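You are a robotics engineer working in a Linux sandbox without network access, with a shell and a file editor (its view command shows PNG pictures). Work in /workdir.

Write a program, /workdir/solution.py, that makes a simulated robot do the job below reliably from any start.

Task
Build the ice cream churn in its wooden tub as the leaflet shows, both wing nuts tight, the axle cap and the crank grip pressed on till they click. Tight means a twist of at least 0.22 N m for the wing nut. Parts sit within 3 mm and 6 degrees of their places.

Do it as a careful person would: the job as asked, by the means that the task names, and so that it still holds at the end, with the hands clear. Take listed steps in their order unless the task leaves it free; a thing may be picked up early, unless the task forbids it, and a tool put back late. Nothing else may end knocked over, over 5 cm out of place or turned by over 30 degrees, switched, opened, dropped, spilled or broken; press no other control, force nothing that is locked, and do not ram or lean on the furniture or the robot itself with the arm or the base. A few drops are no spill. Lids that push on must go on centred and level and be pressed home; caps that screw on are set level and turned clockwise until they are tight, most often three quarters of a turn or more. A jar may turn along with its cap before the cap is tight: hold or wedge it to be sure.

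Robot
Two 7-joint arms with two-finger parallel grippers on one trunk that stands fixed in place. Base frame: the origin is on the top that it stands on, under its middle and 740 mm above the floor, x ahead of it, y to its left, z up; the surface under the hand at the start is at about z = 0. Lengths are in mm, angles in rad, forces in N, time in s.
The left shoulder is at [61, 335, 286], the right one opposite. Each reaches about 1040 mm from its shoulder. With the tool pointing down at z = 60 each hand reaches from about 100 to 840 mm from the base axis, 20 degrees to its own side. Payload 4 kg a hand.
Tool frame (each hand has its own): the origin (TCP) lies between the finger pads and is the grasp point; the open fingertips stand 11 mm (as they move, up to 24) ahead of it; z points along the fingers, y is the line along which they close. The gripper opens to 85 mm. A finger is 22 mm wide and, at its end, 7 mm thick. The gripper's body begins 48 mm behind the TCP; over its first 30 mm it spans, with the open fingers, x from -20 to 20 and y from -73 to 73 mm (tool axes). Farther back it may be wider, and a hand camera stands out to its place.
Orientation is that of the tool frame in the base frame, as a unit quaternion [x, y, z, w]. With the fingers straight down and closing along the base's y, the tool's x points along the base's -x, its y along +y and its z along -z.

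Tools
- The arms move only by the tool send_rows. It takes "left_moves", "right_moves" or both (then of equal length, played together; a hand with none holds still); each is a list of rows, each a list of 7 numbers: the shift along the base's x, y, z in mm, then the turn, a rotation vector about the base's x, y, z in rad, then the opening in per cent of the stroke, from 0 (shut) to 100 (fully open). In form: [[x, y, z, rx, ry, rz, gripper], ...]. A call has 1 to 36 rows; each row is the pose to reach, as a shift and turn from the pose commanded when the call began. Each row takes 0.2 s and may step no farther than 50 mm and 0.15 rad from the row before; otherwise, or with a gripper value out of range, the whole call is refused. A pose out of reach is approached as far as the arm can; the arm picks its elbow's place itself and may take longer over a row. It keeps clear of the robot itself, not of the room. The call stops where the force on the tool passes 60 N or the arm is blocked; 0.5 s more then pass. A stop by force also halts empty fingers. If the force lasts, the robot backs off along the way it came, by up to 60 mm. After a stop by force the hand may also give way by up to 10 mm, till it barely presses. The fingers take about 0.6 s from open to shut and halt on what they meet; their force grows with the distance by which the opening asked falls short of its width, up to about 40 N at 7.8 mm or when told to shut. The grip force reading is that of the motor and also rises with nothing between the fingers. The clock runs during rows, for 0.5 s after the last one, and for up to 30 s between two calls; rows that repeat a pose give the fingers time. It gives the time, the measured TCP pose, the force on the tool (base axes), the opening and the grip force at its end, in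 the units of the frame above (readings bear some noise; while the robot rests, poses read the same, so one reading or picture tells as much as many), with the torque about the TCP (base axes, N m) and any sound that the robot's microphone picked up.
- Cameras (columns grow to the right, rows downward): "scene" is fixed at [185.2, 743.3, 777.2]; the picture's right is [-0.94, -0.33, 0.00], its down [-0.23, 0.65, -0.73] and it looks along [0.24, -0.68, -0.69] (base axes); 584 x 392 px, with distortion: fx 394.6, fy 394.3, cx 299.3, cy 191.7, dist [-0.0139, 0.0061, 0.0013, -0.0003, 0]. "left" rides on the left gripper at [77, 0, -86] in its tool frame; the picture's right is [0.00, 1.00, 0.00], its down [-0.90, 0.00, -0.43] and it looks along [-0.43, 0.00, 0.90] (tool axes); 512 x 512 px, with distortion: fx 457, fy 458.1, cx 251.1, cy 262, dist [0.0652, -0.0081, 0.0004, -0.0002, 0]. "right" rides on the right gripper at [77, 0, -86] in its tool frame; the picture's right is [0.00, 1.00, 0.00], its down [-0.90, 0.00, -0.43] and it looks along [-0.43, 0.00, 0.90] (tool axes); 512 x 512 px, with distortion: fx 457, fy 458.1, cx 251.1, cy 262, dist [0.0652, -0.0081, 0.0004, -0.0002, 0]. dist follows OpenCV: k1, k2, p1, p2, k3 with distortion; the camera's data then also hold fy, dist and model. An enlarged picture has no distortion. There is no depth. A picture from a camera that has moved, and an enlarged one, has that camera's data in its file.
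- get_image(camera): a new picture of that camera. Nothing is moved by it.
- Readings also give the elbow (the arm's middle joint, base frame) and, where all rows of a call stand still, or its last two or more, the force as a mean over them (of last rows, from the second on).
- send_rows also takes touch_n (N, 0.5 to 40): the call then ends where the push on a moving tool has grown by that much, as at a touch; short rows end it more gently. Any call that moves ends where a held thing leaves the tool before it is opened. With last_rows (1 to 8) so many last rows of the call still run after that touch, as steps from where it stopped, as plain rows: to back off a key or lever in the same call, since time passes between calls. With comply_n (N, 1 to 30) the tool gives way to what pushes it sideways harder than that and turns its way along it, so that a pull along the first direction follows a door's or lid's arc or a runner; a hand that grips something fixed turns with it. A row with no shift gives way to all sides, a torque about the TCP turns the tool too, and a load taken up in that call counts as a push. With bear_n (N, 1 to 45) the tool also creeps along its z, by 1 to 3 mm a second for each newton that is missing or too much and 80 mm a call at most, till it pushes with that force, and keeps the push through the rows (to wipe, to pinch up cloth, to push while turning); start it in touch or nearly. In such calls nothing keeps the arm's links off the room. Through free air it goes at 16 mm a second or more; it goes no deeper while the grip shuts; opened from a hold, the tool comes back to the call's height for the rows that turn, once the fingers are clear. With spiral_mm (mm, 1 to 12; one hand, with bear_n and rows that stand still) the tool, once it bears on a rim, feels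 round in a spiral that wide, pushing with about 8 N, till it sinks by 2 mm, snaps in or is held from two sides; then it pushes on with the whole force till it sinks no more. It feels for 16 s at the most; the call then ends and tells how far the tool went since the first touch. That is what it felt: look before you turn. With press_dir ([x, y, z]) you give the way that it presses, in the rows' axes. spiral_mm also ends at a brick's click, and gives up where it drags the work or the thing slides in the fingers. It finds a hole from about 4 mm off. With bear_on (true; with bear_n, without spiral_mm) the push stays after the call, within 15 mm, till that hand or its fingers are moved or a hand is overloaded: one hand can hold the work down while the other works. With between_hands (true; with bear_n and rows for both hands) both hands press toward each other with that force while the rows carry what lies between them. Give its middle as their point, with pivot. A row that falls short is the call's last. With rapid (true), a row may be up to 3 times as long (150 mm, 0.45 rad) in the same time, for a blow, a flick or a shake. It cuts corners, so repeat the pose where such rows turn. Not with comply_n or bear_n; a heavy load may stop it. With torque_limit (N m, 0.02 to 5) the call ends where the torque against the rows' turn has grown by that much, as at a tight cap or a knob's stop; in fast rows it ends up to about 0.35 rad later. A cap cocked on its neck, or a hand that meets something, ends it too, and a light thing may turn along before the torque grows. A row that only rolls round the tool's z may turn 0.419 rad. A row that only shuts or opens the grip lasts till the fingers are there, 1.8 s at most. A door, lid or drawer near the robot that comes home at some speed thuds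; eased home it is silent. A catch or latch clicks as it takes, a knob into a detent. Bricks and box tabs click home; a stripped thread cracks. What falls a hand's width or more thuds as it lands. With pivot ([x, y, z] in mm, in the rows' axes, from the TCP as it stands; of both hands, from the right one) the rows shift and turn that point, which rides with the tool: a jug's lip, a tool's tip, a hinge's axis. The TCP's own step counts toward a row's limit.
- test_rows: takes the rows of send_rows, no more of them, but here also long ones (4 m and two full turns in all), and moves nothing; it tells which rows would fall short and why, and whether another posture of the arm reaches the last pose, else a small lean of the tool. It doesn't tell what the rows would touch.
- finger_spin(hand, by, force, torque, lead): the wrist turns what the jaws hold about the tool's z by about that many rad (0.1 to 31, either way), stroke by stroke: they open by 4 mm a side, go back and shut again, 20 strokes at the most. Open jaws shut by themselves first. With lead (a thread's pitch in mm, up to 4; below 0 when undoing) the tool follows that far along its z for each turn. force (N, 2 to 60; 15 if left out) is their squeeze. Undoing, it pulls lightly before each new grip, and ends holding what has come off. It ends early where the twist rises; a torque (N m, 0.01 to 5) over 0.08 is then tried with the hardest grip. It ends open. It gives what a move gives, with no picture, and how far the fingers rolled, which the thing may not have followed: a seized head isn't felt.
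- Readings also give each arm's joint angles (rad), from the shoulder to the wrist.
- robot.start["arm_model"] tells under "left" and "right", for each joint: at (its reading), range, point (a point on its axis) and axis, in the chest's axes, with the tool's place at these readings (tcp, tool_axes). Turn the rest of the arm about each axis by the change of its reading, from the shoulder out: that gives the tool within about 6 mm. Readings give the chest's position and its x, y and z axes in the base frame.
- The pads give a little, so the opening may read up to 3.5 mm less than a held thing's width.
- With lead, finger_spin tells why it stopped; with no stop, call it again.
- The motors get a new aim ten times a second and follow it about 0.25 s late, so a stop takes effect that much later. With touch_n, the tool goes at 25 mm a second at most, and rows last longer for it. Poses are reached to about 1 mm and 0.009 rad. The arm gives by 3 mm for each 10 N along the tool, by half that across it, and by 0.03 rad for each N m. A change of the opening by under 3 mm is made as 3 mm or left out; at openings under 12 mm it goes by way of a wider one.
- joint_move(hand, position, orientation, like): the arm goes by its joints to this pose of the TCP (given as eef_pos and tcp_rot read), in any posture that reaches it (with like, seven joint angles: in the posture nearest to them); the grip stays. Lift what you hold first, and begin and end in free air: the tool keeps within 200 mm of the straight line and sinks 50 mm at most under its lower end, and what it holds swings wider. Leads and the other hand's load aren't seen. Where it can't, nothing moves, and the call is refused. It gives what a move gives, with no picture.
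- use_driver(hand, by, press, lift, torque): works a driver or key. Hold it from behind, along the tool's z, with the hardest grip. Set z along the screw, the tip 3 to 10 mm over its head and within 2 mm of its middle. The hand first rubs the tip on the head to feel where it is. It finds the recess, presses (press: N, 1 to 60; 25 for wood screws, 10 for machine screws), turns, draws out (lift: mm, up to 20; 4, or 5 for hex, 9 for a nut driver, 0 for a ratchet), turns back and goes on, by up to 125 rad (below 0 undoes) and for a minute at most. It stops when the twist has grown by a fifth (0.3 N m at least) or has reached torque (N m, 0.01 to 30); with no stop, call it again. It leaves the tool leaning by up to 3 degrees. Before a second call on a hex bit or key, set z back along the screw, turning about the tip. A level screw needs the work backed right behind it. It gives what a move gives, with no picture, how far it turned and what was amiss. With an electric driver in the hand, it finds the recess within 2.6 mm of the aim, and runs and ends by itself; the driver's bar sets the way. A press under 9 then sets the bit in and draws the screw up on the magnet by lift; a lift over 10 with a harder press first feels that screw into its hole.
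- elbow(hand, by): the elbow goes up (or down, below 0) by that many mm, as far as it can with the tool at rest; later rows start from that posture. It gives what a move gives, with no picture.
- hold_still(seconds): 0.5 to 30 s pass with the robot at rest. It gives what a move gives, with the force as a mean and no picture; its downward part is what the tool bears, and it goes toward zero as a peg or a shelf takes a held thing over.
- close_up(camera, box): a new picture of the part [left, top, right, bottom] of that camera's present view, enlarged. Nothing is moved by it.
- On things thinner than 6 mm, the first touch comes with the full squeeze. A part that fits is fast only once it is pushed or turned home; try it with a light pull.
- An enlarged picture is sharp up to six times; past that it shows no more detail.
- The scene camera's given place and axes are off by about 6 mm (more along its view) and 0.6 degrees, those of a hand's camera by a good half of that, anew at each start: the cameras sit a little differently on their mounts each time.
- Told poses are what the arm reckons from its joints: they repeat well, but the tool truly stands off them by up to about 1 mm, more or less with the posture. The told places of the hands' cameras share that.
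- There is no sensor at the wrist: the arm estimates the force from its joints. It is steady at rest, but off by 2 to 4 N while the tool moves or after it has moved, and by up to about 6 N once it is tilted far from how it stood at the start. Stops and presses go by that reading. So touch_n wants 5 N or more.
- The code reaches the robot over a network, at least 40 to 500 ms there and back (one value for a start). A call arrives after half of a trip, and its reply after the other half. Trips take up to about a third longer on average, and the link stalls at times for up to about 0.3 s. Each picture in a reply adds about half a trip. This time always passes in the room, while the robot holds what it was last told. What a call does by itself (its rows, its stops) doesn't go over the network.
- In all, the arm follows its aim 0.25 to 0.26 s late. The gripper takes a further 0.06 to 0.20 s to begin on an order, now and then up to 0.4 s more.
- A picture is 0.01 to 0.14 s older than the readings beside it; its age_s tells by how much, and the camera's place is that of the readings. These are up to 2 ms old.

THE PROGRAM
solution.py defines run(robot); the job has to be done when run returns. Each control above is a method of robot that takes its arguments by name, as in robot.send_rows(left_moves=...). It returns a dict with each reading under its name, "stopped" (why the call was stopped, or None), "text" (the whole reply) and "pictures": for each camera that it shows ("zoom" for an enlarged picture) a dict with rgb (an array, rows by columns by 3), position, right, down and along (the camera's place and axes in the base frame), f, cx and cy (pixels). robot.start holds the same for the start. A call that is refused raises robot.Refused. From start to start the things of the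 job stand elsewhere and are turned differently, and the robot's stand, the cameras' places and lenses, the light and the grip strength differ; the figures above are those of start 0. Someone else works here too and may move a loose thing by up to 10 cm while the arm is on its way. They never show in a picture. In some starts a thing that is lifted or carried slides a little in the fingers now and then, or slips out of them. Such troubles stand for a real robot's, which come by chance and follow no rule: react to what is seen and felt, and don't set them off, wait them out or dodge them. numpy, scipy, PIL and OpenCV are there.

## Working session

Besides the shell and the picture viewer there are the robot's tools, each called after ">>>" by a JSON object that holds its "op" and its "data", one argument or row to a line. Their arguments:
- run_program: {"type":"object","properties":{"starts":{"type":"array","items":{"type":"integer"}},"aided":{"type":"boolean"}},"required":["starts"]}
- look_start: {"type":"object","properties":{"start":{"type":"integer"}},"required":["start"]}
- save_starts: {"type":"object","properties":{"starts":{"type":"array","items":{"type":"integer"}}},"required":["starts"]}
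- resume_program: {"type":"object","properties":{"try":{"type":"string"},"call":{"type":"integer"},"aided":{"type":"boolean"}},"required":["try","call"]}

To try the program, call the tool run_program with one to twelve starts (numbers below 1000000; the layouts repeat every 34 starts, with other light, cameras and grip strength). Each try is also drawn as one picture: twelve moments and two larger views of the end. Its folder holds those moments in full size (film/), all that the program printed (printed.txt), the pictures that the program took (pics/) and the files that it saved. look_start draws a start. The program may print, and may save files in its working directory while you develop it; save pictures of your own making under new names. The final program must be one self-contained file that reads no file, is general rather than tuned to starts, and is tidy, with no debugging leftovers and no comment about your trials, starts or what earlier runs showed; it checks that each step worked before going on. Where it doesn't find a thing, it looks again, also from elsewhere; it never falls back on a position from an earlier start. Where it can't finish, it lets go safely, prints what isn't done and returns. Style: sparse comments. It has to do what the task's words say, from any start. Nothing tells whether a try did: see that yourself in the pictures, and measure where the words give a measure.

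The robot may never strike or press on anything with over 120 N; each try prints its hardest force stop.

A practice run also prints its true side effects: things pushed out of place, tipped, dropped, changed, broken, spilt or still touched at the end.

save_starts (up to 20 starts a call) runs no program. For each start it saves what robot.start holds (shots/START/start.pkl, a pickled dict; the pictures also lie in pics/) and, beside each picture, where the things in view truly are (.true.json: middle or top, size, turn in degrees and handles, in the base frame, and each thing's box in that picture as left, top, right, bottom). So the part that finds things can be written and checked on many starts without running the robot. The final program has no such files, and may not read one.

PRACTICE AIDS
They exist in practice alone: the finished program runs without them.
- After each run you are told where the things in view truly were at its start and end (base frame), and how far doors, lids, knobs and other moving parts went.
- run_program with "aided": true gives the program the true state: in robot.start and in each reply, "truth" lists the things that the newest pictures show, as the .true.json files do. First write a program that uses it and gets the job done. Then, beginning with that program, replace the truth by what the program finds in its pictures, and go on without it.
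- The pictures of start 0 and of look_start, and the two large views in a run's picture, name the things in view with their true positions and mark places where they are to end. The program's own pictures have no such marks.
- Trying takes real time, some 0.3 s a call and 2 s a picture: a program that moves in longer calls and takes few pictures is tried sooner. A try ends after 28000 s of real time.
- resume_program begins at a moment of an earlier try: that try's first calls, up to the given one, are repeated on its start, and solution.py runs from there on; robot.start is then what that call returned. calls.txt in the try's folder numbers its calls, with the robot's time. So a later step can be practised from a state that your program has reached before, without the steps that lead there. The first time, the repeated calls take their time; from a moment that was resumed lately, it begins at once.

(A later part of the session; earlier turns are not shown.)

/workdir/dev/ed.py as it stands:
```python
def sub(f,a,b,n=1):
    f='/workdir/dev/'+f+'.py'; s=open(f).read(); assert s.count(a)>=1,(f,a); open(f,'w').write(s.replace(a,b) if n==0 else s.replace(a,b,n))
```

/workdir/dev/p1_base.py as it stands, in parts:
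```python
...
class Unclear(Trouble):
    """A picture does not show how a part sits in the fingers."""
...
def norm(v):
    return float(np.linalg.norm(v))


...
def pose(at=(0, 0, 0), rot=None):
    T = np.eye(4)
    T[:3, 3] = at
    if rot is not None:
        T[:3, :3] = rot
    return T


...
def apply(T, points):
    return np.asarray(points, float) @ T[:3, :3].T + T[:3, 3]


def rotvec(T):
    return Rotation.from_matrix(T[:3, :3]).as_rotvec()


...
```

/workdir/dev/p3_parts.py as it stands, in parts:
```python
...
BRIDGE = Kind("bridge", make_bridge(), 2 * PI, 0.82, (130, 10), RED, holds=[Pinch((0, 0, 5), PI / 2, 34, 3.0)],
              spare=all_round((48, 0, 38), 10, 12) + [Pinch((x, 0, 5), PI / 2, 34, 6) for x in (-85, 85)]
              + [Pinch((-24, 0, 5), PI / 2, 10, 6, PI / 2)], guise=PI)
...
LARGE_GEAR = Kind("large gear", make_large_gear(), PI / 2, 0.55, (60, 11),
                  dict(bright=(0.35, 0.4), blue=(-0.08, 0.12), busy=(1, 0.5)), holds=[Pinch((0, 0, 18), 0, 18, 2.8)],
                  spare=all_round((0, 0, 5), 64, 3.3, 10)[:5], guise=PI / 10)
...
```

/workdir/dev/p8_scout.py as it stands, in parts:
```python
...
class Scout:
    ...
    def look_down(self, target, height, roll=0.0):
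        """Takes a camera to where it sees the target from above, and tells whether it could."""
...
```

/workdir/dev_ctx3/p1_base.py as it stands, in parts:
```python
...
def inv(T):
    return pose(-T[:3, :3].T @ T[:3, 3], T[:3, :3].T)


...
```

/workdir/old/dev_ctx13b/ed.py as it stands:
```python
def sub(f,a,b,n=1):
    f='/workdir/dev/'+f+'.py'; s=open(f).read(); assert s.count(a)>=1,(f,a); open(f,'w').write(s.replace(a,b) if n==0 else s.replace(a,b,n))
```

```bash
cd /workdir; cat > /tmp/e.py <<'E'
from ed import sub
sub('p9_job', '''        if score < 0.3 * part.kind.clarity:
            raise Unclear(''', '''        swung = norm(rotvec(T @ inv(rig.load))) > 0.2
        if score < (0.45 if swung else 0.3) * part.kind.clarity:
            raise Unclear(''')
sub('p9_job', '''                if score > 0.25:
                    host.T = T
''', '''                doubt = (apply(T @ inv(host.T), middle) - middle) / 2 * (mouth.host in (BRIDGE, LARGE_GEAR))
                if score > 0.25:
                    host.T = pose(-doubt) @ T
''')
sub('p8_scout', '''        for roll in (0, 1.2, -1.2):
            if self.look_down(apply(self.tub.T, (0, 0, 100)), 360, roll):''', '''        for least, roll in itertools.product((0.7, 0.55), (0, 1.2, -1.2)):
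            if self.look_down(apply(self.tub.T, (0, 0, 100)), 360, roll):''')
sub('p8_scout', '''0.7 - 0.15 * (guess is found)''', '''least''')
E
cd dev; PYTHONPATH=. python3 /tmp/e.py; cat p1_base.py p7_plan.py
```

```text
"""Builds the ice cream churn in its tub, in the order of the leaflet.

Lengths are in mm and angles in rad; poses are 4 x 4 matrices.
"""
import collections
import contextlib
import copy
import functools
import itertools

import cv2
import numpy as np
from numpy.linalg import inv
from scipy.ndimage import gaussian_filter, median_filter
from scipy.spatial import ConvexHull, Delaunay, cKDTree
from scipy.spatial.distance import cdist
from scipy.spatial.transform import Rotation

PI = np.pi
X, Y, Z = np.eye(3)
HANDS = ("left", "right")


class Trouble(Exception):
    """A step did not work out."""


class Refused(Trouble):
    """The robot would not make a move."""


class Unclear(Trouble):
    """A picture does not show how a part sits in the fingers."""


class Lost(Trouble):
    """A part has to be found again."""


class NotFound(Trouble):
    """A part shows nowhere."""


class Missed(Lost):
    """A part is not where it seemed to be."""


class Stuck(Lost):
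    """No grasp can take a part from where it seems to be."""


# ---------------------------------------------------------------- geometry

def unit(v):
    v = np.asarray(v, float)
    return v / np.maximum(np.linalg.norm(v, axis=-1, keepdims=True), 1e-12)


def norm(v):
    return float(np.linalg.norm(v))


def wrap(angle, period=2 * PI):
    return (angle + period / 2) % period - period / 2


def pose(at=(0, 0, 0), rot=None):
    T = np.eye(4)
    T[:3, 3] = at
    if rot is not None:
        T[:3, :3] = rot
    return T


def shift(x=0.0, y=0.0, z=0.0):
    return pose((x, y, z))


def turn(vector):
    return pose(rot=cv2.Rodrigues(np.asarray(vector, float))[0])


def flat(x, y, yaw, z=0.0):
    return shift(x, y, z) @ turn(Z * yaw)


def about(point, vector):
    return pose(point) @ turn(vector) @ pose(-np.asarray(point))


def nudge(step):
    return pose(step[:3]) @ turn(step[3:])


def apply(T, points):
    return np.asarray(points, float) @ T[:3, :3].T + T[:3, 3]


def rotvec(T):
    return Rotation.from_matrix(T[:3, :3]).as_rotvec()


def heading(v):
    return float(np.arctan2(v[1], v[0]))


def yaw_of(T):
    return heading(T[:3, 0])


def lean_of(T):
    return angle_between(T[:3, 2], Z)


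def way(angle):
    return np.array([np.cos(angle), np.sin(angle), 0.0])


def angle_between(a, b):
    return float(np.arctan2(norm(np.cross(a, b)), np.dot(a, b)))


def swing(a, b):
    """The shortest turn that takes direction a to b, as a rotation vector."""
    return unit(np.cross(a, b)) * angle_between(a, b)


def directions(count):
    """Unit vectors that are spread evenly over all ways."""
    z = np.linspace(-1, 1, 2 * count + 1)[1::2]
    return np.array([np.sqrt(1 - h * h) * way(2.4 * k) + h * Z for k, h in enumerate(z)])


def circle(r, at=(0, 0), first=0.0, last=2 * PI):
    a = np.linspace(first, last, 49)
    return np.c_[at[0] + r * np.cos(a), at[1] + r * np.sin(a)]


def rectangle(width, depth, at=(0, 0)):
    return np.array([[1, -1], [1, 1], [-1, 1], [-1, -1]]) * (width / 2, depth / 2) + at


def spaced(path, step):
    """Evenly spaced points along a polyline, and its direction at each."""
    legs = np.diff(path, axis=0)
    ends = np.cumsum(np.linalg.norm(legs, axis=1))
    count = max(16, int(ends[-1] / step / 4) * 4)
    along = (np.arange(count) + 0.5) * ends[-1] / count
    k = np.searchsorted(ends, along)
    return path[k + 1] - unit(legs[k]) * (ends[k] - along)[:, None], unit(legs[k])


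def raised(points, z):
    return np.c_[points, np.full(len(points), z)]

# ---------------------------------------------------------------- planning

# A part goes down to its seat in the tub through one or two mouths. A mouth belongs to a host, lies at
# some height and is entered when the part is at another; size is how much of the host to look at there.
Step = collections.namedtuple("Step", "kind seat mouths")
Mouth = collections.namedtuple("Mouth", "host height entry size play keyed", defaults=[False])
SHAFT, AXLE, STUD = Mouth(PADDLE, 188, 188, 13, 0.6), Mouth(BRIDGE, 211, 211, 10, 0.8), Mouth(TUB, 180, 183, 8, 0.8)
POCKET, TEETH = Mouth(TUB, 75, 75, 0, 1.5), Mouth(BRIDGE, 188, 188, 0, 0)
# Pressing the grip onto a crank that overhangs would lever the crank off. So the crank goes on half a turn
# back, where it sags onto the small gear, and is cranked forward at the end; what it drives starts back as well.
SAG, LAG = about((15, 0, 0), Y * 0.085), PI / 3
STEPS = (
    Step(BLOCK, shift(0, 66, 12), [POCKET]),
    Step(BLOCK, shift(0, -66, 12), [POCKET]),
    Step(CAN, shift(0, 0, 12), [Mouth(TUB, 22, 22, 0, 1.2)]),
    Step(PADDLE, flat(0, 0, LAG, 16.5), [Mouth(CAN, 140, 140, 50, 3), Mouth(CAN, 22, 23, 0, 1.0)]),
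    Step(COVER, shift(0, 0, 134), [SHAFT._replace(entry=182, play=1.2), Mouth(CAN, 140, 140, 50, 1.0)]),
    Step(BRIDGE, shift(0, 0, 160), [Mouth(TUB, 188, 188, 0, 2), Mouth(TUB, 180, 180, 0, 0.8)]),
    Step(NUT, shift(112, 0, 170), [STUD]),
    Step(NUT, shift(-112, 0, 170), [STUD]),
    Step(BUSH, shift(0, 0, 160), [SHAFT, Mouth(BRIDGE, 170, 170, 10, 0.7)]),
    Step(SMALL_GEAR, flat(0, 0, LAG, 178), [SHAFT._replace(keyed=True)]),
    Step(LARGE_GEAR, shift(48, 0, 178), [AXLE, TEETH]),
    Step(CRANK, flat(48, 0, PI, 192), [AXLE._replace(size=0), Mouth(LARGE_GEAR, 200, 200, 16, 0.7, True)]),
    Step(GRIP, shift(-14, 0, 200), [Mouth(CRANK, 222, 222, 10, 0.7)]),
    Step(CAP, shift(48, 0, 200), [AXLE]),
)
WIDE, SNUG, LOOSE, SLACK, ASTRIDE = 16, 10, 8, 2, 78
# The fingers open by extra more than the width; skew is how the part will shift as they shut on it.
Plan = collections.namedtuple("Plan", "cost hand width grasp start goals extra slack skew", defaults=[WIDE, SLACK, np.eye(4)])
SLIGHT_TILTS = (0, 0.06, 0.15)
ALL_TILTS = (0, 0.15, 0.35, 0.6, 0.8, 1.0, 1.3, 1.55, 1.9, 2.2, 2.5, 2.8, 3.1)


def grasp_of(pinch, T, flip, tilt, floor=0.0):
    """The tool's pose on a part that rests at T, its fingertips just clear of what it rests on."""
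    line = T @ pose(pinch.middle) @ turn(Z * (pinch.heading - PI / 2)) @ turn(X * pinch.slope)
    tool = line @ turn(Z * flip) @ turn(Y * (PI + tilt)) @ shift(z=pinch.depth)
    x, y, z, height = tool[2]
    low = max(0.0, floor + 1.5 + 11 * abs(x) + (pinch.width + WIDE + 14) / 2 * abs(y) - height) / max(1 - y * y, 0.1)
    return inv(T) @ tool @ shift(low * x * (1 - 0.9 * z), 0, low * (z + 0.9 * x * x) - finger_tip(pinch.width))


def is_handy(tool):
    return abs(tool[2, 1]) < 0.8 and tool[2, 2] < -0.2


def headroom(balls):
    """How far a gripper is above the table, with a margin for all but the fingers."""
    return (balls[:, 2] - balls[:, 3] - 4 * (balls[:, 3] > 9)).min()


def spacing(shape, balls):
    return (shape.tree.query(balls[:, :3])[0] - balls[:, 3]).min()


def fits(shape, pinch, grasp):
    """Whether the open gripper is clear of a part, and its pads will meet the part at the pinch."""
    if spacing(shape, moved_balls(grasp, gripper_balls(round(pinch.width + WIDE)))) < 0.5:
        return False
    x, y, z = apply(inv(grasp), shape.skin).T
    if ((abs(x) < 22) & (z < -38)).any():
        return False
    between = y[(abs(x) < 11) & (z < finger_tip(pinch.width) - 1.5) & (abs(y) < pinch.width / 2 + 8)]
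    return len(between) > 0 and np.ptp(between) > pinch.width - 3.5


def relabel(kind, T, like):
    """The same pose, turned by the part's symmetry to be as near as it can to another."""
    angle = yaw_of(inv(T) @ like)
    return T @ turn(Z * (angle - wrap(angle, kind.period) if kind.period else angle))


class Planner:
    """Chooses hands, grasps and, for parts that can't go straight to their seats, stops on the table."""

    def __init__(self, rig):
        self.rig = rig
        self.ground = None
        self.shunned, self.taken = [], []

    def stance(self, hand, but, tool, opening, back, rise, slack=0.0):
        """How awkward it is to stand at a tool pose and to come to it, and the joint angles there."""
        rig, arm = self.rig, self.rig.arms[hand]
        q = arm.solve(tool) if is_handy(tool) else None
        nearby = [] if q is None else [arm.solve(tool @ shift(z=-back)), arm.solve(shift(z=rise) @ tool)]
        if q is None or any(p is None or abs(p - q).max() > 1.2 for p in nearby):
            return None
        balls = np.concatenate([rig.arm_balls(hand, q, opening), rig.arm_balls(hand, nearby[0], opening)])
        gap = rig.clearance(hand, balls, but, floor=-60)
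        failures = sum(abs(T - tool)[:3, :3].max() < 0.25 and norm((T - tool)[:3, 3]) < 10 for T in self.shunned)
        if min(gap - 1.5, headroom(balls)) < -slack or failures > 2:
            return None
        strain = np.maximum(0.6 - np.minimum(q - arm.low, arm.high - q), 0).sum()
        return 3 * strain + 0.3 * max(0, 12 - gap) + 2 * angle_between(tool[:3, 2], -Z) + 12 * abs(tool[2, 1]) + 4 * failures, q

    def leaving(self, T):
        """The stance for leaving the held part at T; as it is held, it may fall a little short of what was planned."""
        rig = self.rig
        return self.stance(rig.hand, [rig.held], T @ inv(rig.hold), rig.width(rig.hand) + LOOSE, 24, 30, SLACK)

    def takes(self, part, T, tilt, pinches, hands=HANDS):
        """The ways to take a part from pose T at one tilt: a plan with no goal yet, and the joint angles."""
        shape, pinches = part.shape, [pinch for pinch in pinches if tilt <= pinch.steepest]
        for (rank, pinch), flip, side in itertools.product(enumerate(pinches), (0, PI), {tilt, -tilt}):
            grasps = [(T @ S, grasp_of(pinch, T @ S, flip, side, shape.bottom(T))) for S in part.kind.turns]
            grasps = [(S, grasp) for S, grasp in grasps if is_handy(S @ grasp) and fits(shape, pinch, grasp)]
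            for hand in hands:
                starts = [(S, grasp, self.stance(hand, [part], S @ grasp, pinch.width + WIDE, 45, 30)) for S, grasp in grasps]
                extra = 0.3 * min(rank, 2) + 1.5 * (hand != self.rig.hand)
                for S, grasp, (cost, q) in sorted((s for s in starts if s[2]), key=lambda s: s[2][0])[:3]:
                    yield Plan(cost + extra, hand, pinch.width, grasp, S, []), q

    def snug_takes(self, part):
        """The best ways to take a part from a tight place, with the fingers less open, askew and close to things."""
        rig, shape, random, options = self.rig, part.shape, np.random.default_rng(0), []
        ways = list(itertools.product(part.kind.holds + part.kind.spare, part.kind.turns, (0, PI)))
        for k in random.integers(len(ways), size=80000):
            pinch, S, flip = ways[k]
            T, askew = part.T @ S, random.uniform(-1, 1, 3) * (0.38, 0, 0.3)
            grasp = grasp_of(pinch, T, flip, random.uniform(-1, 1) * min(pinch.steepest, 2.2), shape.bottom(T))
            skew = grasp @ about(Z * (finger_tip(pinch.width) - 8), askew) @ inv(grasp)
            if (T @ skew @ grasp)[2, 2] < -0.6 and fits(shape, pinch, grasp):
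                balls = moved_balls(skew @ grasp, gripper_balls(round(pinch.width + SNUG)))
                if spacing(shape, balls) > 1.2:
                    merit = min(rig.clearance(rig.hand, moved_balls(T, balls), [part], -60), 6) - 8 * norm(askew)
                    options.append((merit, Plan(-6 * merit, None, pinch.width, grasp, T, [], SNUG, 3 * SLACK, skew)))
        for (_, plan), hand in itertools.product(sorted(options, key=lambda option: -option[0])[:25], HANDS):
            if stance := self.stance(hand, [part], plan.start @ plan.skew @ plan.grasp, plan.width + SNUG, 45, 30, 2 * SLACK):
                yield plan._replace(cost=plan.cost + stance[0], hand=hand), stance[1]

    def ends(self, part, take, goals, rise):
        """The plans that bring a part from one way of taking it to each of these poses."""
        plan, start = take
        for goal in goals:
            if stance := self.stance(plan.hand, [part], goal @ plan.grasp, plan.width + LOOSE, 24, rise):
                yield plan._replace(cost=plan.cost + stance[0] + 0.3 * abs(stance[1] - start).max(), goals=[goal, *goals])

    def best(self, part, T, goals, rise, tilts, pinches, hands=HANDS):
        """The best hand and grasp to take a part from pose T to one of these poses."""
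        for tilt in tilts if goals else ():
            plans = [plan for take in self.takes(part, T, tilt, pinches, hands) for plan in self.ends(part, take, goals, rise)]
            if plans:
                return min(plans, key=lambda plan: plan.cost)
        return None

    def remoteness(self, spot):
        return sum(max(0, abs(norm(spot[:2] - arm.root[:2, 3]) - 470) - 110) for arm in self.rig.arms.values())

    def spots(self, part):
        """Open places among those where things have stood, the handiest first."""
        rig, extent = self.rig, min(np.linalg.norm(part.shape.skin[:, :2], axis=1).max(), 50)
        grid = np.mgrid[tuple(map(slice, self.ground.min_bound, self.ground.max_bound, (30, 30)))].reshape(2, -1).T
        rated = []
        for spot in grid[self.ground.find_simplex(grid) >= 0]:
            balls = np.array([[*spot, 20, extent + 10], [*spot, 120, 50]])
            room = rig.clearance(rig.hand, balls, but=[part], floor=-200)
            if room > 0 and all(norm(spot - taken) > 90 for taken in self.taken):
                rated.append((0.15 * self.remoteness(spot) - room, *spot))
        spots = []
        for _, *spot in sorted(rated):
            if all(norm(np.subtract(spot, known)) > 100 for known in spots):
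                spots.append(spot)
        return spots[:7]

    def placings(self, part, spot, rest, period):
        """Poses in which a part can rest at a spot, clear of other things."""
        poses = [flat(*spot, yaw) @ rest for yaw in np.arange(0, period - 0.01, PI / 6)] or [flat(*spot, 0) @ rest]
        return [T for T in poses if self.rig.room(part, T) > 12]

    def screwing_hands(self):
        """The elbow swings wide while the wrist rolls, so a hand near the wall must not do that."""
        return [h for h in HANDS if -apply(inv(self.rig.wall), self.rig.arms[h].root[:3, 3])[1] > 480]

    def steady(self, part, places, yaws, along):
        """The best hand and grasp to hold an upright round part and take it through these places without a turn."""
        pinch, options = part.kind.holds[0], []
        for hand, tilt, yaw in itertools.product(HANDS, (0, 0.15, -0.15, 0.35, -0.35), yaws):
            grasp = turn(Z * yaw) @ grasp_of(pinch, part.T, PI / 2, tilt)
            stances = [self.stance(hand, [part, *along], pose(at) @ grasp, pinch.width + WIDE, 30, 10) for at in places]
            if all(stances):
                options.append((max(cost for cost, _ in stances) + 1.5 * (hand != self.rig.hand), hand, grasp))
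        if not options:
            raise Trouble(f"the {part.name} is out of reach")
        return min(options, key=lambda option: option[0])[1:]

    def to_seat(self, part, T, step, seat):
        if lean_of(T) > 0.1:
            return None
        seats = [seat @ S for S in part.kind.turns]
        rise = step.mouths[0].entry - step.seat[2, 3] + 12
        if part.kind is NUT:
            return self.best(part, T, seats, rise, (0,), NUT.holds, self.screwing_hands())
        return self.best(part, T, seats, rise, SLIGHT_TILTS, part.kind.holds)

    def to_stop(self, part, step, seat):
        """A move to a place from which the part can go to its seat, or else can be stood up."""
        kind, spots = part.kind, self.spots(part)
        tilts = sorted(ALL_TILTS, key=lambda tilt: abs(tilt - lean_of(part.T) / 2))
        for spot in spots if lean_of(part.T) < 2 else ():
            standing = [T for T in self.placings(part, spot, np.eye(4), kind.period) if self.to_seat(part, T, step, seat)]
            if plan := self.best(part, part.T, [T @ S for T in standing for S in kind.turns], 30, tilts, kind.holds + kind.spare):
                return plan
        takes = [take for tilt in ALL_TILTS for take in self.takes(part, part.T, tilt, kind.holds + kind.spare)]
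        return self.to_tip(part, spots, takes if takes or part.shape.bottom(part.T) < 6 else self.snug_takes(part))

    def to_tip(self, part, spots, takes):
        """A move that leaves a fallen part so that it tips over to be as near to upright as it can."""
        shape, options = part.shape, []
        for take, lean, side in itertools.product(takes, np.arange(-1.0, 1.2, 0.125), (0, -0.4, 0.4, -0.7, 0.7)):
            T = turn(X * side) @ turn(Y * (PI + lean)) @ inv(take[0].grasp)
            T = shape.grounded(pose(-apply(T, shape.middle)) @ T)
            drop = max(0.0, 0.5 - headroom(moved_balls(T @ take[0].grasp, gripper_balls(round(take[0].width + LOOSE)))))
            if drop < 8 and (not side or take[0].width < 12):
                farther = turn(unit(swing(Z, T[:3, 2])) * 0.25) @ T
                rest, worst = shape.settled(T), shape.settled(farther)
                cost = 3 * lean_of(rest) + 2 * lean_of(worst) + 1.5 * norm(rotvec(rest @ inv(T)))
                options.append((cost + 0.3 * drop + abs(side) + 0.15 * take[0].cost, take, shift(z=drop) @ T))
        for _, take, T in sorted(options, key=lambda option: option[0])[:300]:
            for spot in spots[:3]:
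                plans = sorted(self.ends(part, take, self.placings(part, spot, T, 2 * PI), 30), key=lambda plan: plan.cost)
                if plans:
                    return max(plans, key=lambda plan: self.prospect(part, shape.settled(plan.goals[0])))
        return None

    def prospect(self, part, T):
        """Whether a part that lies at T can be taken from well behind its top, so as to be stood up."""
        tilt = np.clip(lean_of(T) - 0.9, 0, 0.6 * part.kind.holds[0].steepest)
        return next(self.takes(part, T, tilt, part.kind.holds + part.kind.spare), None) is not None

    def to_swivel(self, can):
        """A hand and its pose astride a lying can, and a shift and a turn after which the can's rim can be taken."""
        middle, least = can.middle, min(self.rig.room(can, can.T) - 1, 3)
        astride = flat(*middle[:2], heading(can.T[:3, 2]), 70) @ turn(Y * PI) @ shift(z=-finger_tip(ASTRIDE))
        drags = [0 * X] + [r * way(a) for r in (50, 100, 160, 240) for a in np.arange(12) * PI / 6]
        moves = itertools.product(drags, np.arange(-12, 13) * PI / 12) if abs(middle[2] - 46) < 6 > abs(can.T[2, 3] - 46) else ()
        for drag, angle in sorted(moves, key=lambda move: norm(move[0]) / 100 + abs(move[1])):
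            path = [pose(min(k, 1) * drag) @ about(middle, Z * max(k - 1, 0) * angle) for k in np.linspace(0, 2, 13)]
            ends = [path[-1] @ about(middle, Z * error) @ can.T for error in (0, 0.1, -0.1)]
            if all(self.rig.room(can, P @ can.T) > least for P in path) and all(self.prospect(can, T) for T in ends):
                for hand, tool in itertools.product(HANDS, (astride, astride @ turn(Z * PI))):
                    stances = [self.stance(hand, [can], P @ tool, ASTRIDE, 45, 30) for P in path]
                    if all(stances) and abs(np.diff([q for _, q in stances], axis=0)).max() < 1:
                        return hand, tool, drag, angle
        raise Stuck("the cream can can't be taken from where it is")

    def to_shove(self, part):
        """A hand, and the ends of a stroke of its shut fingertips that pushes a part to a more open place."""
        rig, points = self.rig, apply(part.T, part.shape.sparse)
        least = min(rig.room(part, part.T) - 1, 5)
        pushes = [70 * way(a) for a in np.arange(16) * PI / 8 if part.shape.bottom(part.T) < 6]
        pushes = [push for push in pushes if all(rig.room(part, pose(push / k) @ part.T) > least for k in (1, 2, 4))]
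        pushes.sort(key=lambda push: 0.15 * self.remoteness(part.middle + push) - rig.room(part, pose(push) @ part.T))
        hands, sides = (rig.hand, other(rig.hand)), np.arange(8) * PI / 4
        ways = itertools.product((0, 0.5, -0.5), pushes, (0.01, 0.35, 0.7), sides, np.arange(4) * PI / 2, hands)
        for aside, push, lean, side, roll, hand in ways:
            frame = flat(*part.middle[:2], heading(push))
            x, y, _ = apply(inv(frame), points).T
            line = aside * np.ptp(y) / 2
            tip = frame @ shift(x[abs(y - line) < 20].min(initial=0) - 18, line, 0)
            tool = tip @ turn(way(side) * lean) @ turn(Z * roll) @ turn(Y * PI) @ shift(z=-finger_tip(0))
            tool = shift(z=1.5 - headroom(moved_balls(tool, gripper_balls(0)))) @ tool
            stances = (self.stance(hand, [part] * bool(k), pose(0.4 * k * push) @ tool, 0, 45, 30) for k in range(4))
            if all(stances):
                return hand, tool, pose(1.2 * push) @ tool
        raise Stuck(f"the {part.name} can't be taken from where it is")
```

```bash
cd /workdir; cat dev/p4_view.py
```

```text
# ---------------------------------------------------------------- pictures

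class Camera:
    """What a pinhole camera at pose T can see past the things that block it."""

    def __init__(self, T, f, centre, size, blockers):
        self.T, self.f, self.centre, self.size, self.blockers = T, f, np.array(centre), np.array(size), blockers

    @property
    def eye(self):
        return self.T[:3, 3]

    def depth(self, points):
        return (points - self.eye) @ self.T[:3, 2]

    def project(self, points):
        q = (points - self.eye) @ self.T[:3, :3]
        return self.centre + self.f * q[..., :2] / np.maximum(q[..., 2:], 1.0)

    def inside(self, uv, margin=6):
        return ((uv > margin) & (uv < self.size - 1 - margin)).all(-1)

    def on_plane(self, uv, z):
        uv = np.asarray(uv, float)
        ray = np.concatenate([(uv - self.centre) / self.f, np.ones_like(uv[..., :1])], -1) @ self.T[:3, :3].T
        return self.eye + ray * ((z - self.eye[2]) / np.minimum(ray[..., 2:], -0.02))

    def scale(self, point):
        """Pixels per mm at a point."""
        return self.f / max(self.depth(point), 1.0)

    def sees(self, points, others=()):
        seen = self.inside(self.project(points))
        for shape, T in [*self.blockers, *others]:
            back = inv(T)
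            seen[seen] = ~shape.hides(apply(back, points[seen]), apply(back, self.eye))
        return seen

    def edges_of(self, shape, T, others=(), most=1000, alone=False):
        """The edge samples of a shape at pose T that should be in sight, or would be if it were alone."""
        rows = shape.samples(apply(inv(T), self.eye))
        rows = rows[::len(rows) // most + 1]
        p = apply(T, rows[:, :3])
        across = np.linalg.norm(np.cross(rows[:, 3:6] @ T[:3, :3].T, unit(p - self.eye)), axis=1)
        seen = ~shape.hides(rows[:, :3], apply(inv(T), self.eye)) if alone else self.sees(p, [(shape, T), *others])
        return rows[seen & (across > 0.3)]

    def trace(self, rows, T):
        """Pixels of edge samples, and the normals of the edges there."""
        p = apply(T, rows[:, :3])
        uv = self.project(p)
        t = unit(self.project(p + 0.1 * rows[:, 3:6] @ T[:3, :3].T) - uv)
        return uv, np.c_[t[:, 1], -t[:, 0]]


class View(Camera):
    """A picture without distortion, and the camera that took it."""

    def __init__(self, picture, T, blockers):
        self.rgb = picture["rgb"]
        super().__init__(T, picture["f"], (picture["cx"], picture["cy"]), self.rgb.shape[1::-1], blockers)
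        if "dist" in picture:
            lens, plain = (np.array([[self.f, 0, self.centre[0]], [0, fy, self.centre[1]], [0, 0, 1]])
                           for fy in (picture["fy"], self.f))
            dist = np.array(picture["dist"], float)
            maps = cv2.initUndistortRectifyMap(lens, dist, None, plain, self.rgb.shape[1::-1], cv2.CV_32FC1)
            self.rgb = cv2.remap(self.rgb, *maps, cv2.INTER_CUBIC, borderMode=cv2.BORDER_REPLICATE)
        self.log = cv2.GaussianBlur(np.log(self.rgb.astype(np.float32) + 20), (0, 0), 0.8)
        gx, gy = (cv2.Sobel(self.log, cv2.CV_32F, *d, scale=1 / 8) for d in ((1, 0), (0, 1)))
        a, b, c = (gx * gx).sum(2), (gy * gy).sum(2), (gx * gy).sum(2)
        self.energy = a + b
        self.faint = float(np.clip(3 * np.sqrt(np.percentile(self.energy, 35)), 0.012, 0.04))
        self.fields = {0: np.dstack([a - b, 2 * c]) / (self.energy + self.faint ** 2)[..., None]}

    def tones(self):
        """How much brighter, redder, bluer, busier and shinier than the bare table each pixel is."""
        r, g, b = self.log.transpose(2, 0, 1)
        tones = np.dstack([(r + g + b) / 3, r - g, b - g])
        small = cv2.resize(tones, (48, 48), interpolation=cv2.INTER_AREA)
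        usual = np.median(small[:36].reshape(-1, 3), 0)
        table = np.clip(median_filter(small, (17, 17, 1)), usual - (0.35, 0.06, 0.06), usual + (0.35, 0.06, 0.06))
        bright, red, blue = np.float32(tones - cv2.resize(cv2.blur(table, (5, 5)), r.shape[::-1])).transpose(2, 0, 1)
        busy = cv2.GaussianBlur(self.energy / (self.energy + 0.04 ** 2), (0, 0), 1.5)
        bright = np.clip(bright, -0.95, 0.35)
        return dict(bright=bright, red=red, blue=blue, busy=busy, shiny=np.maximum(-bright, 2.4 * bright))

    def as_seen_by(self, other, image, z):
        """An image that goes with this picture, brought to another that was taken from about the same place."""
        pixels = np.dstack(np.meshgrid(*map(np.arange, other.size)))
        return self.pick(image, self.project(other.on_plane(pixels, z)))

    def changes(self, earlier):
        """How surely each pixel shows something else than in an earlier picture, from 0 to 1."""
        old, new, near = earlier.as_seen_by(self, earlier.log, 120), self.log, np.ones((3, 3))
        old += np.median(new - old, (0, 1))
        beyond = [np.maximum(a - cv2.dilate(b, near), cv2.erode(b, near) - a) for a, b in ((old, new), (new, old))]
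        size = (np.maximum(np.maximum(*beyond), 0) ** 2).sum(2)
        return size / (size + 0.15 ** 2)

    def heed(self, mask):
        """From now on, only edges within this mask count."""
        self.fields = {0: self.fields[0] * cv2.dilate(mask, np.ones((7, 7)))[..., None]}

    def pick(self, image, uv):
        uv = uv.astype(np.float32)
        return cv2.remap(image, uv[..., 0], uv[..., 1], cv2.INTER_LINEAR, borderMode=cv2.BORDER_REPLICATE)

    def find_edges(self, uv, normal, reach):
        """Offset to the clearest edge near each pixel along its normal, and that edge's strength."""
        s = np.arange(-np.ceil(reach) - 2, np.ceil(reach) + 2.1, 0.5)
        line = uv[:, None] + normal[:, None] * s[:, None]
        side = np.c_[-normal[:, 1], normal[:, 0]][:, None]
        colour = sum(self.pick(self.log, line + k * side) for k in (-1.5, 0, 1.5)) / 3
        slope = np.linalg.norm(colour[:, 4:] - colour[:, :-4], axis=2) / 2
        s = s[3:-3]
        before, here, after = slope[:, :-2], slope[:, 1:-1], slope[:, 2:]
        merit = np.sqrt(here) * np.exp(-0.5 * (s / (0.7 * reach)) ** 2) * ((here >= before) & (here > after))
        k = merit.argmax(1)
        i = np.arange(len(k))
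        bend = np.minimum(before[i, k] - 2 * here[i, k] + after[i, k], -1e-9)
        offset = s[k] + np.clip(0.25 * (before[i, k] - after[i, k]) / bend, -0.5, 0.5)
        return offset, here[i, k] * (merit[i, k] > 0)

    def measure(self, rows, T, reach):
        """For each edge sample: its place, the shift that moves it across its edge, its miss and its weight."""
        p = apply(T, rows[:, :3])
        uv, normal = self.trace(rows, T)
        scale = self.scale(p.mean(0))
        offset, strength = self.find_edges(uv, normal, max(reach * scale, 1.5))
        slope = np.stack([((self.project(p + 0.01 * e) - uv) * normal).sum(1) / 0.01 for e in np.eye(3)], 1)
        weight = strength ** 2 / (strength ** 2 + self.faint ** 2) * self.inside(uv)
        return p, slope / scale, offset / scale, weight

    def field(self, blur):
        """Edge direction at each pixel (as the doubled angle), faint edges counting less."""
        blur = max(0.5, round(2 * blur) / 2)
        if blur not in self.fields:
            self.fields[blur] = cv2.GaussianBlur(self.fields[0], (0, 0), blur)
        return self.fields[blur]

    def agreement(self, uv, normal, blur):
        """How well the picture has an edge at each of these pixels with these normals, from -1 to 1."""
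        return (self.pick(self.field(blur), uv) * doubled(normal)).sum(2)

    def score(self, shape, T, others=(), slack=0.15, strict=False):
        """How well a shape's edges show; if strict, its worst side or direction counts for half."""
        rows = self.edges_of(shape, T, others)
        if len(rows) < 12:
            return 0.0
        uv, normal = self.trace(rows, T)
        agrees = self.agreement(uv[None], normal, slack * self.scale(T[:3, 3]))[0]
        if not strict:
            return float(agrees.mean())
        ways, slant = circle(1)[:48:6].T, doubled(normal)
        rarity = 1 / ((np.maximum(slant @ slant.T, 0) ** 2).mean(1) + 0.05)
        groups = np.c_[((uv - uv.mean(0)) @ ways > 0) * rarity[:, None], np.maximum(slant @ ways, 0) + 0.02]
        return float(agrees.mean() + (agrees @ groups / (groups.sum(0) + 1e-9)).min()) / 2


def doubled(normal):
    return np.c_[normal[:, 0] ** 2 - normal[:, 1] ** 2, 2 * normal[:, 0] * normal[:, 1]]


def twist_columns(frame, points, slope):
    """How the misses change with a small shift and turn in the given frame."""
    local = slope @ frame[:3, :3]
    return np.c_[local, np.cross(apply(inv(frame), points), local)]


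def robust_step(A, miss, weight, sigma, state, reach):
    """A least-squares step that ignores outliers and is drawn toward a zero state."""
    step, prior = np.zeros(len(sigma)), 1 / np.maximum(sigma, 1e-7) ** 2
    for width in (2, 1, 0.5, 0.35):
        w = weight / (1 + ((miss - A @ step) / (width * reach)) ** 2) ** 2
        step = np.linalg.solve(A.T @ (A * w[:, None]) + np.diag(prior), A.T @ (w * miss) - prior * state)
    return step


def refine(views, shape, T, sigma, reach=3.0, others=(), frame=None):
    """Fits a pose to the edges in some pictures; sigma tells how free it is in the frame's six ways."""
    frame = pose(T[:3, 3]) if frame is None else frame
    state, fitted, edges = np.zeros(6), T, None
    for k, span in enumerate(np.geomspace(reach, max(0.6, 1.2 / views[0].scale(T[:3, 3])), 6)):
        edges = edges if k % 3 else [view.edges_of(shape, fitted, others) for view in views]
        found = [view.measure(rows, fitted, span) for view, rows in zip(views, edges) if len(rows) >= 12]
        if not found:
            return T
        p, slope, miss, weight = map(np.concatenate, zip(*found))
        weight *= EDGE_TRUST * len(found) / len(p)
        state += robust_step(twist_columns(frame, p, slope), miss, weight, np.array(sigma, float), state, span)
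        fitted = frame @ nudge(state) @ inv(frame) @ T
    return fitted


def fit_hold(view, shape, T, frame):
    """The score and pose of a held part, which may have slid or swung about the line of the pinch in this frame."""
    def merit(fitted):
        change = inv(T) @ fitted
        doubt = 0.008 * norm(apply(change, shape.middle) - shape.middle) + 0.4 * norm(rotvec(change))
        return view.score(shape, fitted, strict=True) - min(doubt, 0.09) + 0.02 * (fitted is kept)

    slips = itertools.product((0, -4, 4), range(0, 25, 4), (0, -0.12, 0.12, -0.25, 0.25, -0.45, 0.45, -0.7, 0.7))
    poses = [frame @ nudge((x, 0, z, 0, tilt, 0)) @ inv(frame) @ T for x, z, tilt in slips]
    poses.sort(key=lambda P: -view.score(shape, P, slack=1.2, strict=True))
    kept = refine([view], shape, T, IN_HAND, 2.5, frame=frame)
    best = max([kept] + [refine([view], shape, P, 3 * IN_HAND, 3.0, frame=frame) for P in [T, *poses[:5]]], key=merit)
    return view.score(shape, best), best


def pad_offset(views, tools):
    """Roughly how far a camera sits from its told place, going by the open fingers in its pictures."""
    offsets, scores = np.mgrid[-11:12, -11:12, -15:16:3].reshape(3, -1).T, 0
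    for view, tool in zip(views, tools):
        uv = view.project(apply(tool, PADS.edges[:, :3]) - (offsets @ view.T[:3, :3].T)[:, None])
        scores += view.agreement(uv, view.trace(PADS.edges, tool)[1], 2.0).mean(1)
    return offsets[scores.argmax()]


def calibrate(views, tools, T, others):
    """The error of a camera's mount, and the tub's pose, from several pictures of the tub and the open fingers."""
    count, told, frame = len(views), [view.T for view in views], pose(T[:3, 3])
    sigma = np.r_[ON_TABLE, [5] * 3, [0.007] * 3, [0.1] * 3 * count]
    state = np.r_[np.zeros(6), pad_offset(views, tools), np.zeros(3 + 3 * count)]
    views[1].T = told[1] @ nudge(state[6:12])
    T = search(views[1], TUB.shape, turn(Z * (yaw_of(T) - 0.1)), 0.2, T[:3, 3], 18, others)[1]
    for span in (9, 7, 5, 4, 3, 2, 1.5, 1, 0.8, 0.8):
        tub, blocks = frame @ nudge(state[:6]) @ inv(frame) @ T, []
        for k, (view, tool) in enumerate(zip(views, tools)):
            view.T = pose(state[12:].reshape(-1, 3)[k]) @ told[k] @ nudge(state[6:12])
            for rows, at, afar in ((view.edges_of(TUB.shape, tub, others), tub, 1), (PADS.edges, tool, 0)):
                p, slope, miss, weight = view.measure(rows, at, span if afar else min(span / 2, 1.2))
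                jitter = np.kron(np.eye(count)[k], -slope)
                columns = np.c_[afar * twist_columns(frame, p, slope), -twist_columns(view.T, p, slope), afar * jitter]
                blocks.append((columns, miss, weight * 10 * EDGE_TRUST / len(p)))
        state += robust_step(*map(np.concatenate, zip(*blocks)), sigma, state, span)
    return nudge(state[6:12]), frame @ nudge(state[:6]) @ inv(frame) @ T


def best_shift(view, shape, T, radius, step, others=()):
    """Slides a pose over the table to where the picture's edges agree best with it."""
    rows = view.edges_of(shape, T, others, most=170)
    if len(rows) < 15:
        return -1.0, T
    span = np.arange(-radius, radius + step / 2, step)
    shifts = raised([p for p in itertools.product(span, span) if norm(p) < radius + step / 2], 0)
    uv = view.project(apply(T, rows[:, :3]) + shifts[:, None])
    scores = view.agreement(uv, view.trace(rows, T)[1], 0.5 * step * view.scale(T[:3, 3])).mean(1)
    return scores.max() * len(rows) / (len(rows) + 10), pose(shifts[scores.argmax()]) @ T


def search(view, shape, rest, period, centre, radius, others=()):
    """The best fit of a shape that rests near a point, turned any way about the upright."""
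    middle = apply(rest, shape.middle) * (1, 1, 0)
    extent = np.linalg.norm((apply(rest, shape.sparse) - middle)[:, :2], axis=1).max()
    finest = max(0.8, 1.3 / view.scale(centre))
    step = max(radius / 5, finest)
    yaws = np.linspace(0, period, int(period * extent / step / 2) + 1, endpoint=False)
    poses = [flat(*centre[:2], yaw) @ pose(-middle) @ rest for yaw in yaws]
    found = [best_shift(view, shape, T, radius, step) for T in poses]
    while step > 1.5 * finest:
        radius, step = step, max(step / 2.5, finest)
        yaws = np.array([0, -2, 2][:3 if period else 1]) * step / extent
        poses = [T for _, T in sorted(found, key=lambda f: -f[0])[:4]]
        poses = [about(apply(T, shape.middle), Z * yaw) @ T for T in poses for yaw in yaws]
        found = [best_shift(view, shape, T, radius, step) for T in poses]
    poses = [T for _, T in sorted(found, key=lambda f: -f[0])[:2]]
    poses = [refine([view], shape, T, (20, 20, 0, 0, 0, bool(period)), 2 * step, others) for T in poses]
    return max(((view.score(shape, T, others), T) for T in poses), key=lambda f: f[0])


def pinpoint(view, shape, T, point, yaws, others):
    """The score and pose of a small feature that lies within a few mm of where it is expected."""
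    poses = [about(point, Z * yaw) @ T for yaw in yaws]
    T = max((best_shift(view, shape, T, 4.0, 0.3, others) for T in poses), key=lambda found: found[0])[1]
    T = refine([view], shape, T, (1, 1, 0, 0, 0, 0.05 * (len(yaws) > 1)), 0.6, others, pose(point))
    return view.score(shape, T, others), T


def patches(view, kind, tones, free, most):
    """The pixels where the picture has a patch of these tones and of this kind's size."""
    misses = [(view.tones[name] - tone) / spread for name, (tone, spread) in {**GREY, **tones}.items()]
    like = np.exp(-0.5 * np.square(misses).sum(0)) * free
    width, height = kind.blob
    sigma = 0.3 * width * view.scale(view.on_plane(np.array(like.shape) / 2, height))
    shrink = max(1, int(sigma / 2.5))
    like = cv2.resize(like, None, fx=1 / shrink, fy=1 / shrink, interpolation=cv2.INTER_AREA)
    inner, outer = (cv2.GaussianBlur(like, (0, 0), k * sigma / shrink) for k in (1, 2.2))
    if width < 35:
        r = int(3 * sigma / shrink) + 1
        outer = (outer + cv2.dilate(inner, cv2.circle(np.zeros((2 * r + 1,) * 2, np.uint8), (r, r), r, 1))) / 2
    response = inner - outer
    j, i = np.nonzero((response == cv2.dilate(response, np.ones((7, 7)))) & (response > 0.03))
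    order = np.argsort(-response[j, i])[:most]
    return (np.c_[i, j][order] + 0.5) * shrink - 0.5


def uncovered(view, scenery, balls):
    """The pixels that show neither the fingers nor any of these things and balls."""
    free = np.ones(view.rgb.shape[:2], np.uint8)
    for ball in balls[view.depth(balls[:, :3]) > 2 * balls[:, 3]]:
        u, v = view.project(ball[:3])
        cv2.circle(free, (int(u), int(v)), int(0.85 * ball[3] * view.scale(ball[:3])), 0, -1)
    for shape, T in [*view.blockers, *scenery]:
        points = apply(T, shape.sparse)
        if view.depth(points).min() > 5:
            hull = cv2.convexHull(np.clip(view.project(points), -5000, 5000).astype(np.int32))
            cv2.fillConvexPoly(free, hull, 0)
    return cv2.erode(free, np.ones((5, 5), np.uint8))


def locate(view, kind, rest, centre, radius, others=(), strict=False, sweep=2 * PI):
    """The score and pose of a part that rests near a point; one with no symmetry as it lies is turned within the sweep."""
    upright = abs(rest[2, 2]) > 0.99
    span = kind.period if upright and kind.period < 2 * PI else sweep
    T = search(view, kind.shape, turn(-Z * span / 2) @ rest, span, centre, radius, others)[1]
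    guises = kind.guises if upright and span == kind.period else []
    guises = [refine([view], kind.shape, T @ guise, ON_TABLE, 2.0, others) for guise in guises]
    score, T = max(((view.score(kind.shape, T, others, strict=strict), T) for T in [T, *guises]), key=lambda f: f[0])
    return score * min(1.0, 1.25 * view.sees(apply(T, kind.shape.sparse), others).mean()), T


def marked_places(views, masks, centre, reach, size, others):
    """The points near a centre that the masks of several pictures mark most as holding a thing of this size."""
    grid = np.mgrid[-reach:reach + 1:8, -reach:reach + 1:8, 4:230:8].transpose(1, 2, 3, 0) + centre * (1, 1, 0)
    marks = np.array([view.pick(mask, view.project(grid.reshape(len(grid), -1, 3))) for view, mask in zip(views, masks)])
    marks = marks.reshape(-1, *grid.shape[:3])
    marked, votes = marks.max(0) > 0.5, np.zeros(grid.shape[:3])
    for view, mark in zip(views, marks):
        votes[marked] += (2 * mark[marked] - 1) * view.sees(grid[marked], others)
    votes = gaussian_filter(np.maximum(votes, 0) ** 2, size / 20, mode="constant")
    least = 0.25 * votes.max()
    for _ in range(3):
        if votes.max() > least:
            yield (best := grid.reshape(-1, 3)[votes.argmax()])
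            votes[np.linalg.norm((grid - best)[..., :2], axis=3) < size + 20] = 0


def sightings(view, kind, centre):
    """Poses near a point, turned in any way, that match the edges of one picture; the best come first."""
    shape, sight, found = kind.shape, unit(centre - view.eye), []
    step = shape.extent / 14
    span = np.arange(-8, 9) * step * view.scale(centre) * (1 + 6 / shape.extent)
    shifts = np.array([p for p in itertools.product(span, span) if norm(p) <= span[-1]])
    facings = [f for f in directions(300) if heading(f) % (2 * PI) < kind.period]
    for facing in facings or [turn(Y * a)[:3, 2] for a in np.linspace(0.01, 3.13, 24)]:
        T = pose(centre) @ turn(swing(facing, sight)) @ pose(-shape.middle)
        rows = view.edges_of(shape, T, alone=True)
        few, best = rows[::len(rows) // 100 + 1], (0.0, None, None)
        for P in (about(centre, sight * roll) @ T for roll in np.arange(0, 2 * PI, 0.12) if len(rows)):
            uv, normal = view.trace(few, P)
            scores = view.agreement(uv + shifts[:, None], normal, 0.6 * (span[1] - span[0])).mean(1) * len(rows) ** 0.5
            best = max(best, (scores.max(), P, shifts[scores.argmax()]), key=lambda f: f[0])
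        if best[0] > 0:
            found.append((best[0], pose(view.T[:3, :2] @ best[2] / view.scale(centre)) @ best[1]))
    return [T for _, T in sorted(found, key=lambda f: -f[0])]


def evidence(views, shape, T, others, slack=0.3):
    """The sum of the agreement of a shape's edges with several pictures, and the count of those edges."""
    traces = [(view, *view.trace(rows, T)) for view in views if len(rows := view.edges_of(shape, T, others))]
    agrees = [view.agreement(uv[None], normal, slack * view.scale(T[:3, 3]))[0] for view, uv, normal in traces]
    return sum(a.sum() for a in agrees), sum(map(len, agrees))


def is_supported(shape, T, others):
    """Whether a shape rests on the table or on one of these things."""
    points = apply(T, shape.skin[::len(shape.skin) // 500 + 1])
    gaps = (thing.tree.query(apply(inv(at), points), distance_upper_bound=7)[0].min() for thing, at in others)
    return shape.bottom(T) > -4 and (shape.bottom(T) < 4 or any(gap < 7 for gap in gaps))


def righted_block(views, T, others):
    """A block looks much the same end for end; its lettering and its cap tell which end is its top."""
    def likeness(P):
        total, count = evidence(views, BLOCK.shape.near(130 * Z, 8.5), P, others, 0.6)
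        points = apply(P, np.mgrid[-18:19:2, -11.3:12:22.6, 84:108:1.5].reshape(3, -1).T)
        seen = [(view, view.sees(points, [(BLOCK.shape, P), *others])) for view in views]
        busy = np.concatenate([view.pick(view.tones["busy"], view.project(points)[None])[0, mask] for view, mask in seen])
        return (total - 0.35 * count) / 100 + (abs(P[2, 2]) < 0.9) * busy.sum() / (len(busy) + 20)

    return max((T, T @ about(62 * Z, X * PI)), key=likeness)


def fit_anyhow(views, kind, centre, guesses, others):
    """Poses of a part that may lie in any way near a point, each with its rank and its score."""
    shape = kind.shape

    def rank(T, slack=0.3):
        total, count = evidence(views, shape, T, others, slack)
        return total / (count + 20) ** 0.5

    def fitted(T):
        for reach in (2 + shape.extent / 15, 2.0):
            T = refine(views, shape, T, (20, 20, 20, 0.3, 0.3, 0.3), reach, others, pose(apply(T, shape.middle)))
        return T

    poses = sorted(guesses, key=lambda T: -rank(T, 1.5))[:4]
    for view in views:
        poses.append(locate(view, kind, shift(z=centre[2] - shape.middle[2]), centre, 12 + shape.extent / 3, others)[1])
        for T in sightings(view, kind, centre)[:6]:
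            slides = np.outer(np.linspace(-1, 1, 21), unit(apply(T, shape.middle) - view.eye)) * (20 + shape.extent / 4)
            edges = [(v, rows) for v in views if len(rows := v.edges_of(shape, T, most=150, alone=True))]
            scores = sum(v.agreement(v.project(apply(T, rows[:, :3]) + slides[:, None]), v.trace(rows, T)[1],
                                     shape.extent / 20 * v.scale(centre)).mean(1) for v, rows in edges)
            poses.append(pose(slides[np.argmax(scores)]) @ T)
    poses = list(map(fitted, poses))
    if kind is BLOCK:
        poses = [fitted(righted_block(views, T, others)) for T in poses]
    poses += [fitted(max(poses, key=rank) @ guise) for guise in kind.guises]
    lying = [refine(views, shape, shape.settled(T), ON_TABLE, 3.0, others) for T in poses if abs(shape.bottom(T)) < 8]
    trusts = [(1.0 if is_supported(shape, T, others) else 0.6, T) for T in poses] + [(1.1, T) for T in lying]
    scores = [evidence(views, shape, T, others) for _, T in trusts]
    return [(trust * total / (count + 20) ** 0.5, min(trust, 1) * total / (count + 20), T)
            for (trust, T), (total, count) in zip(trusts, scores)]


EDGE_TRUST = 300.0
ON_TABLE = (20, 20, 0, 0, 0, 1)
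IN_HAND = np.array([0.3, 0.3, 1.0, 0.01, 0.02, 0.03])
```

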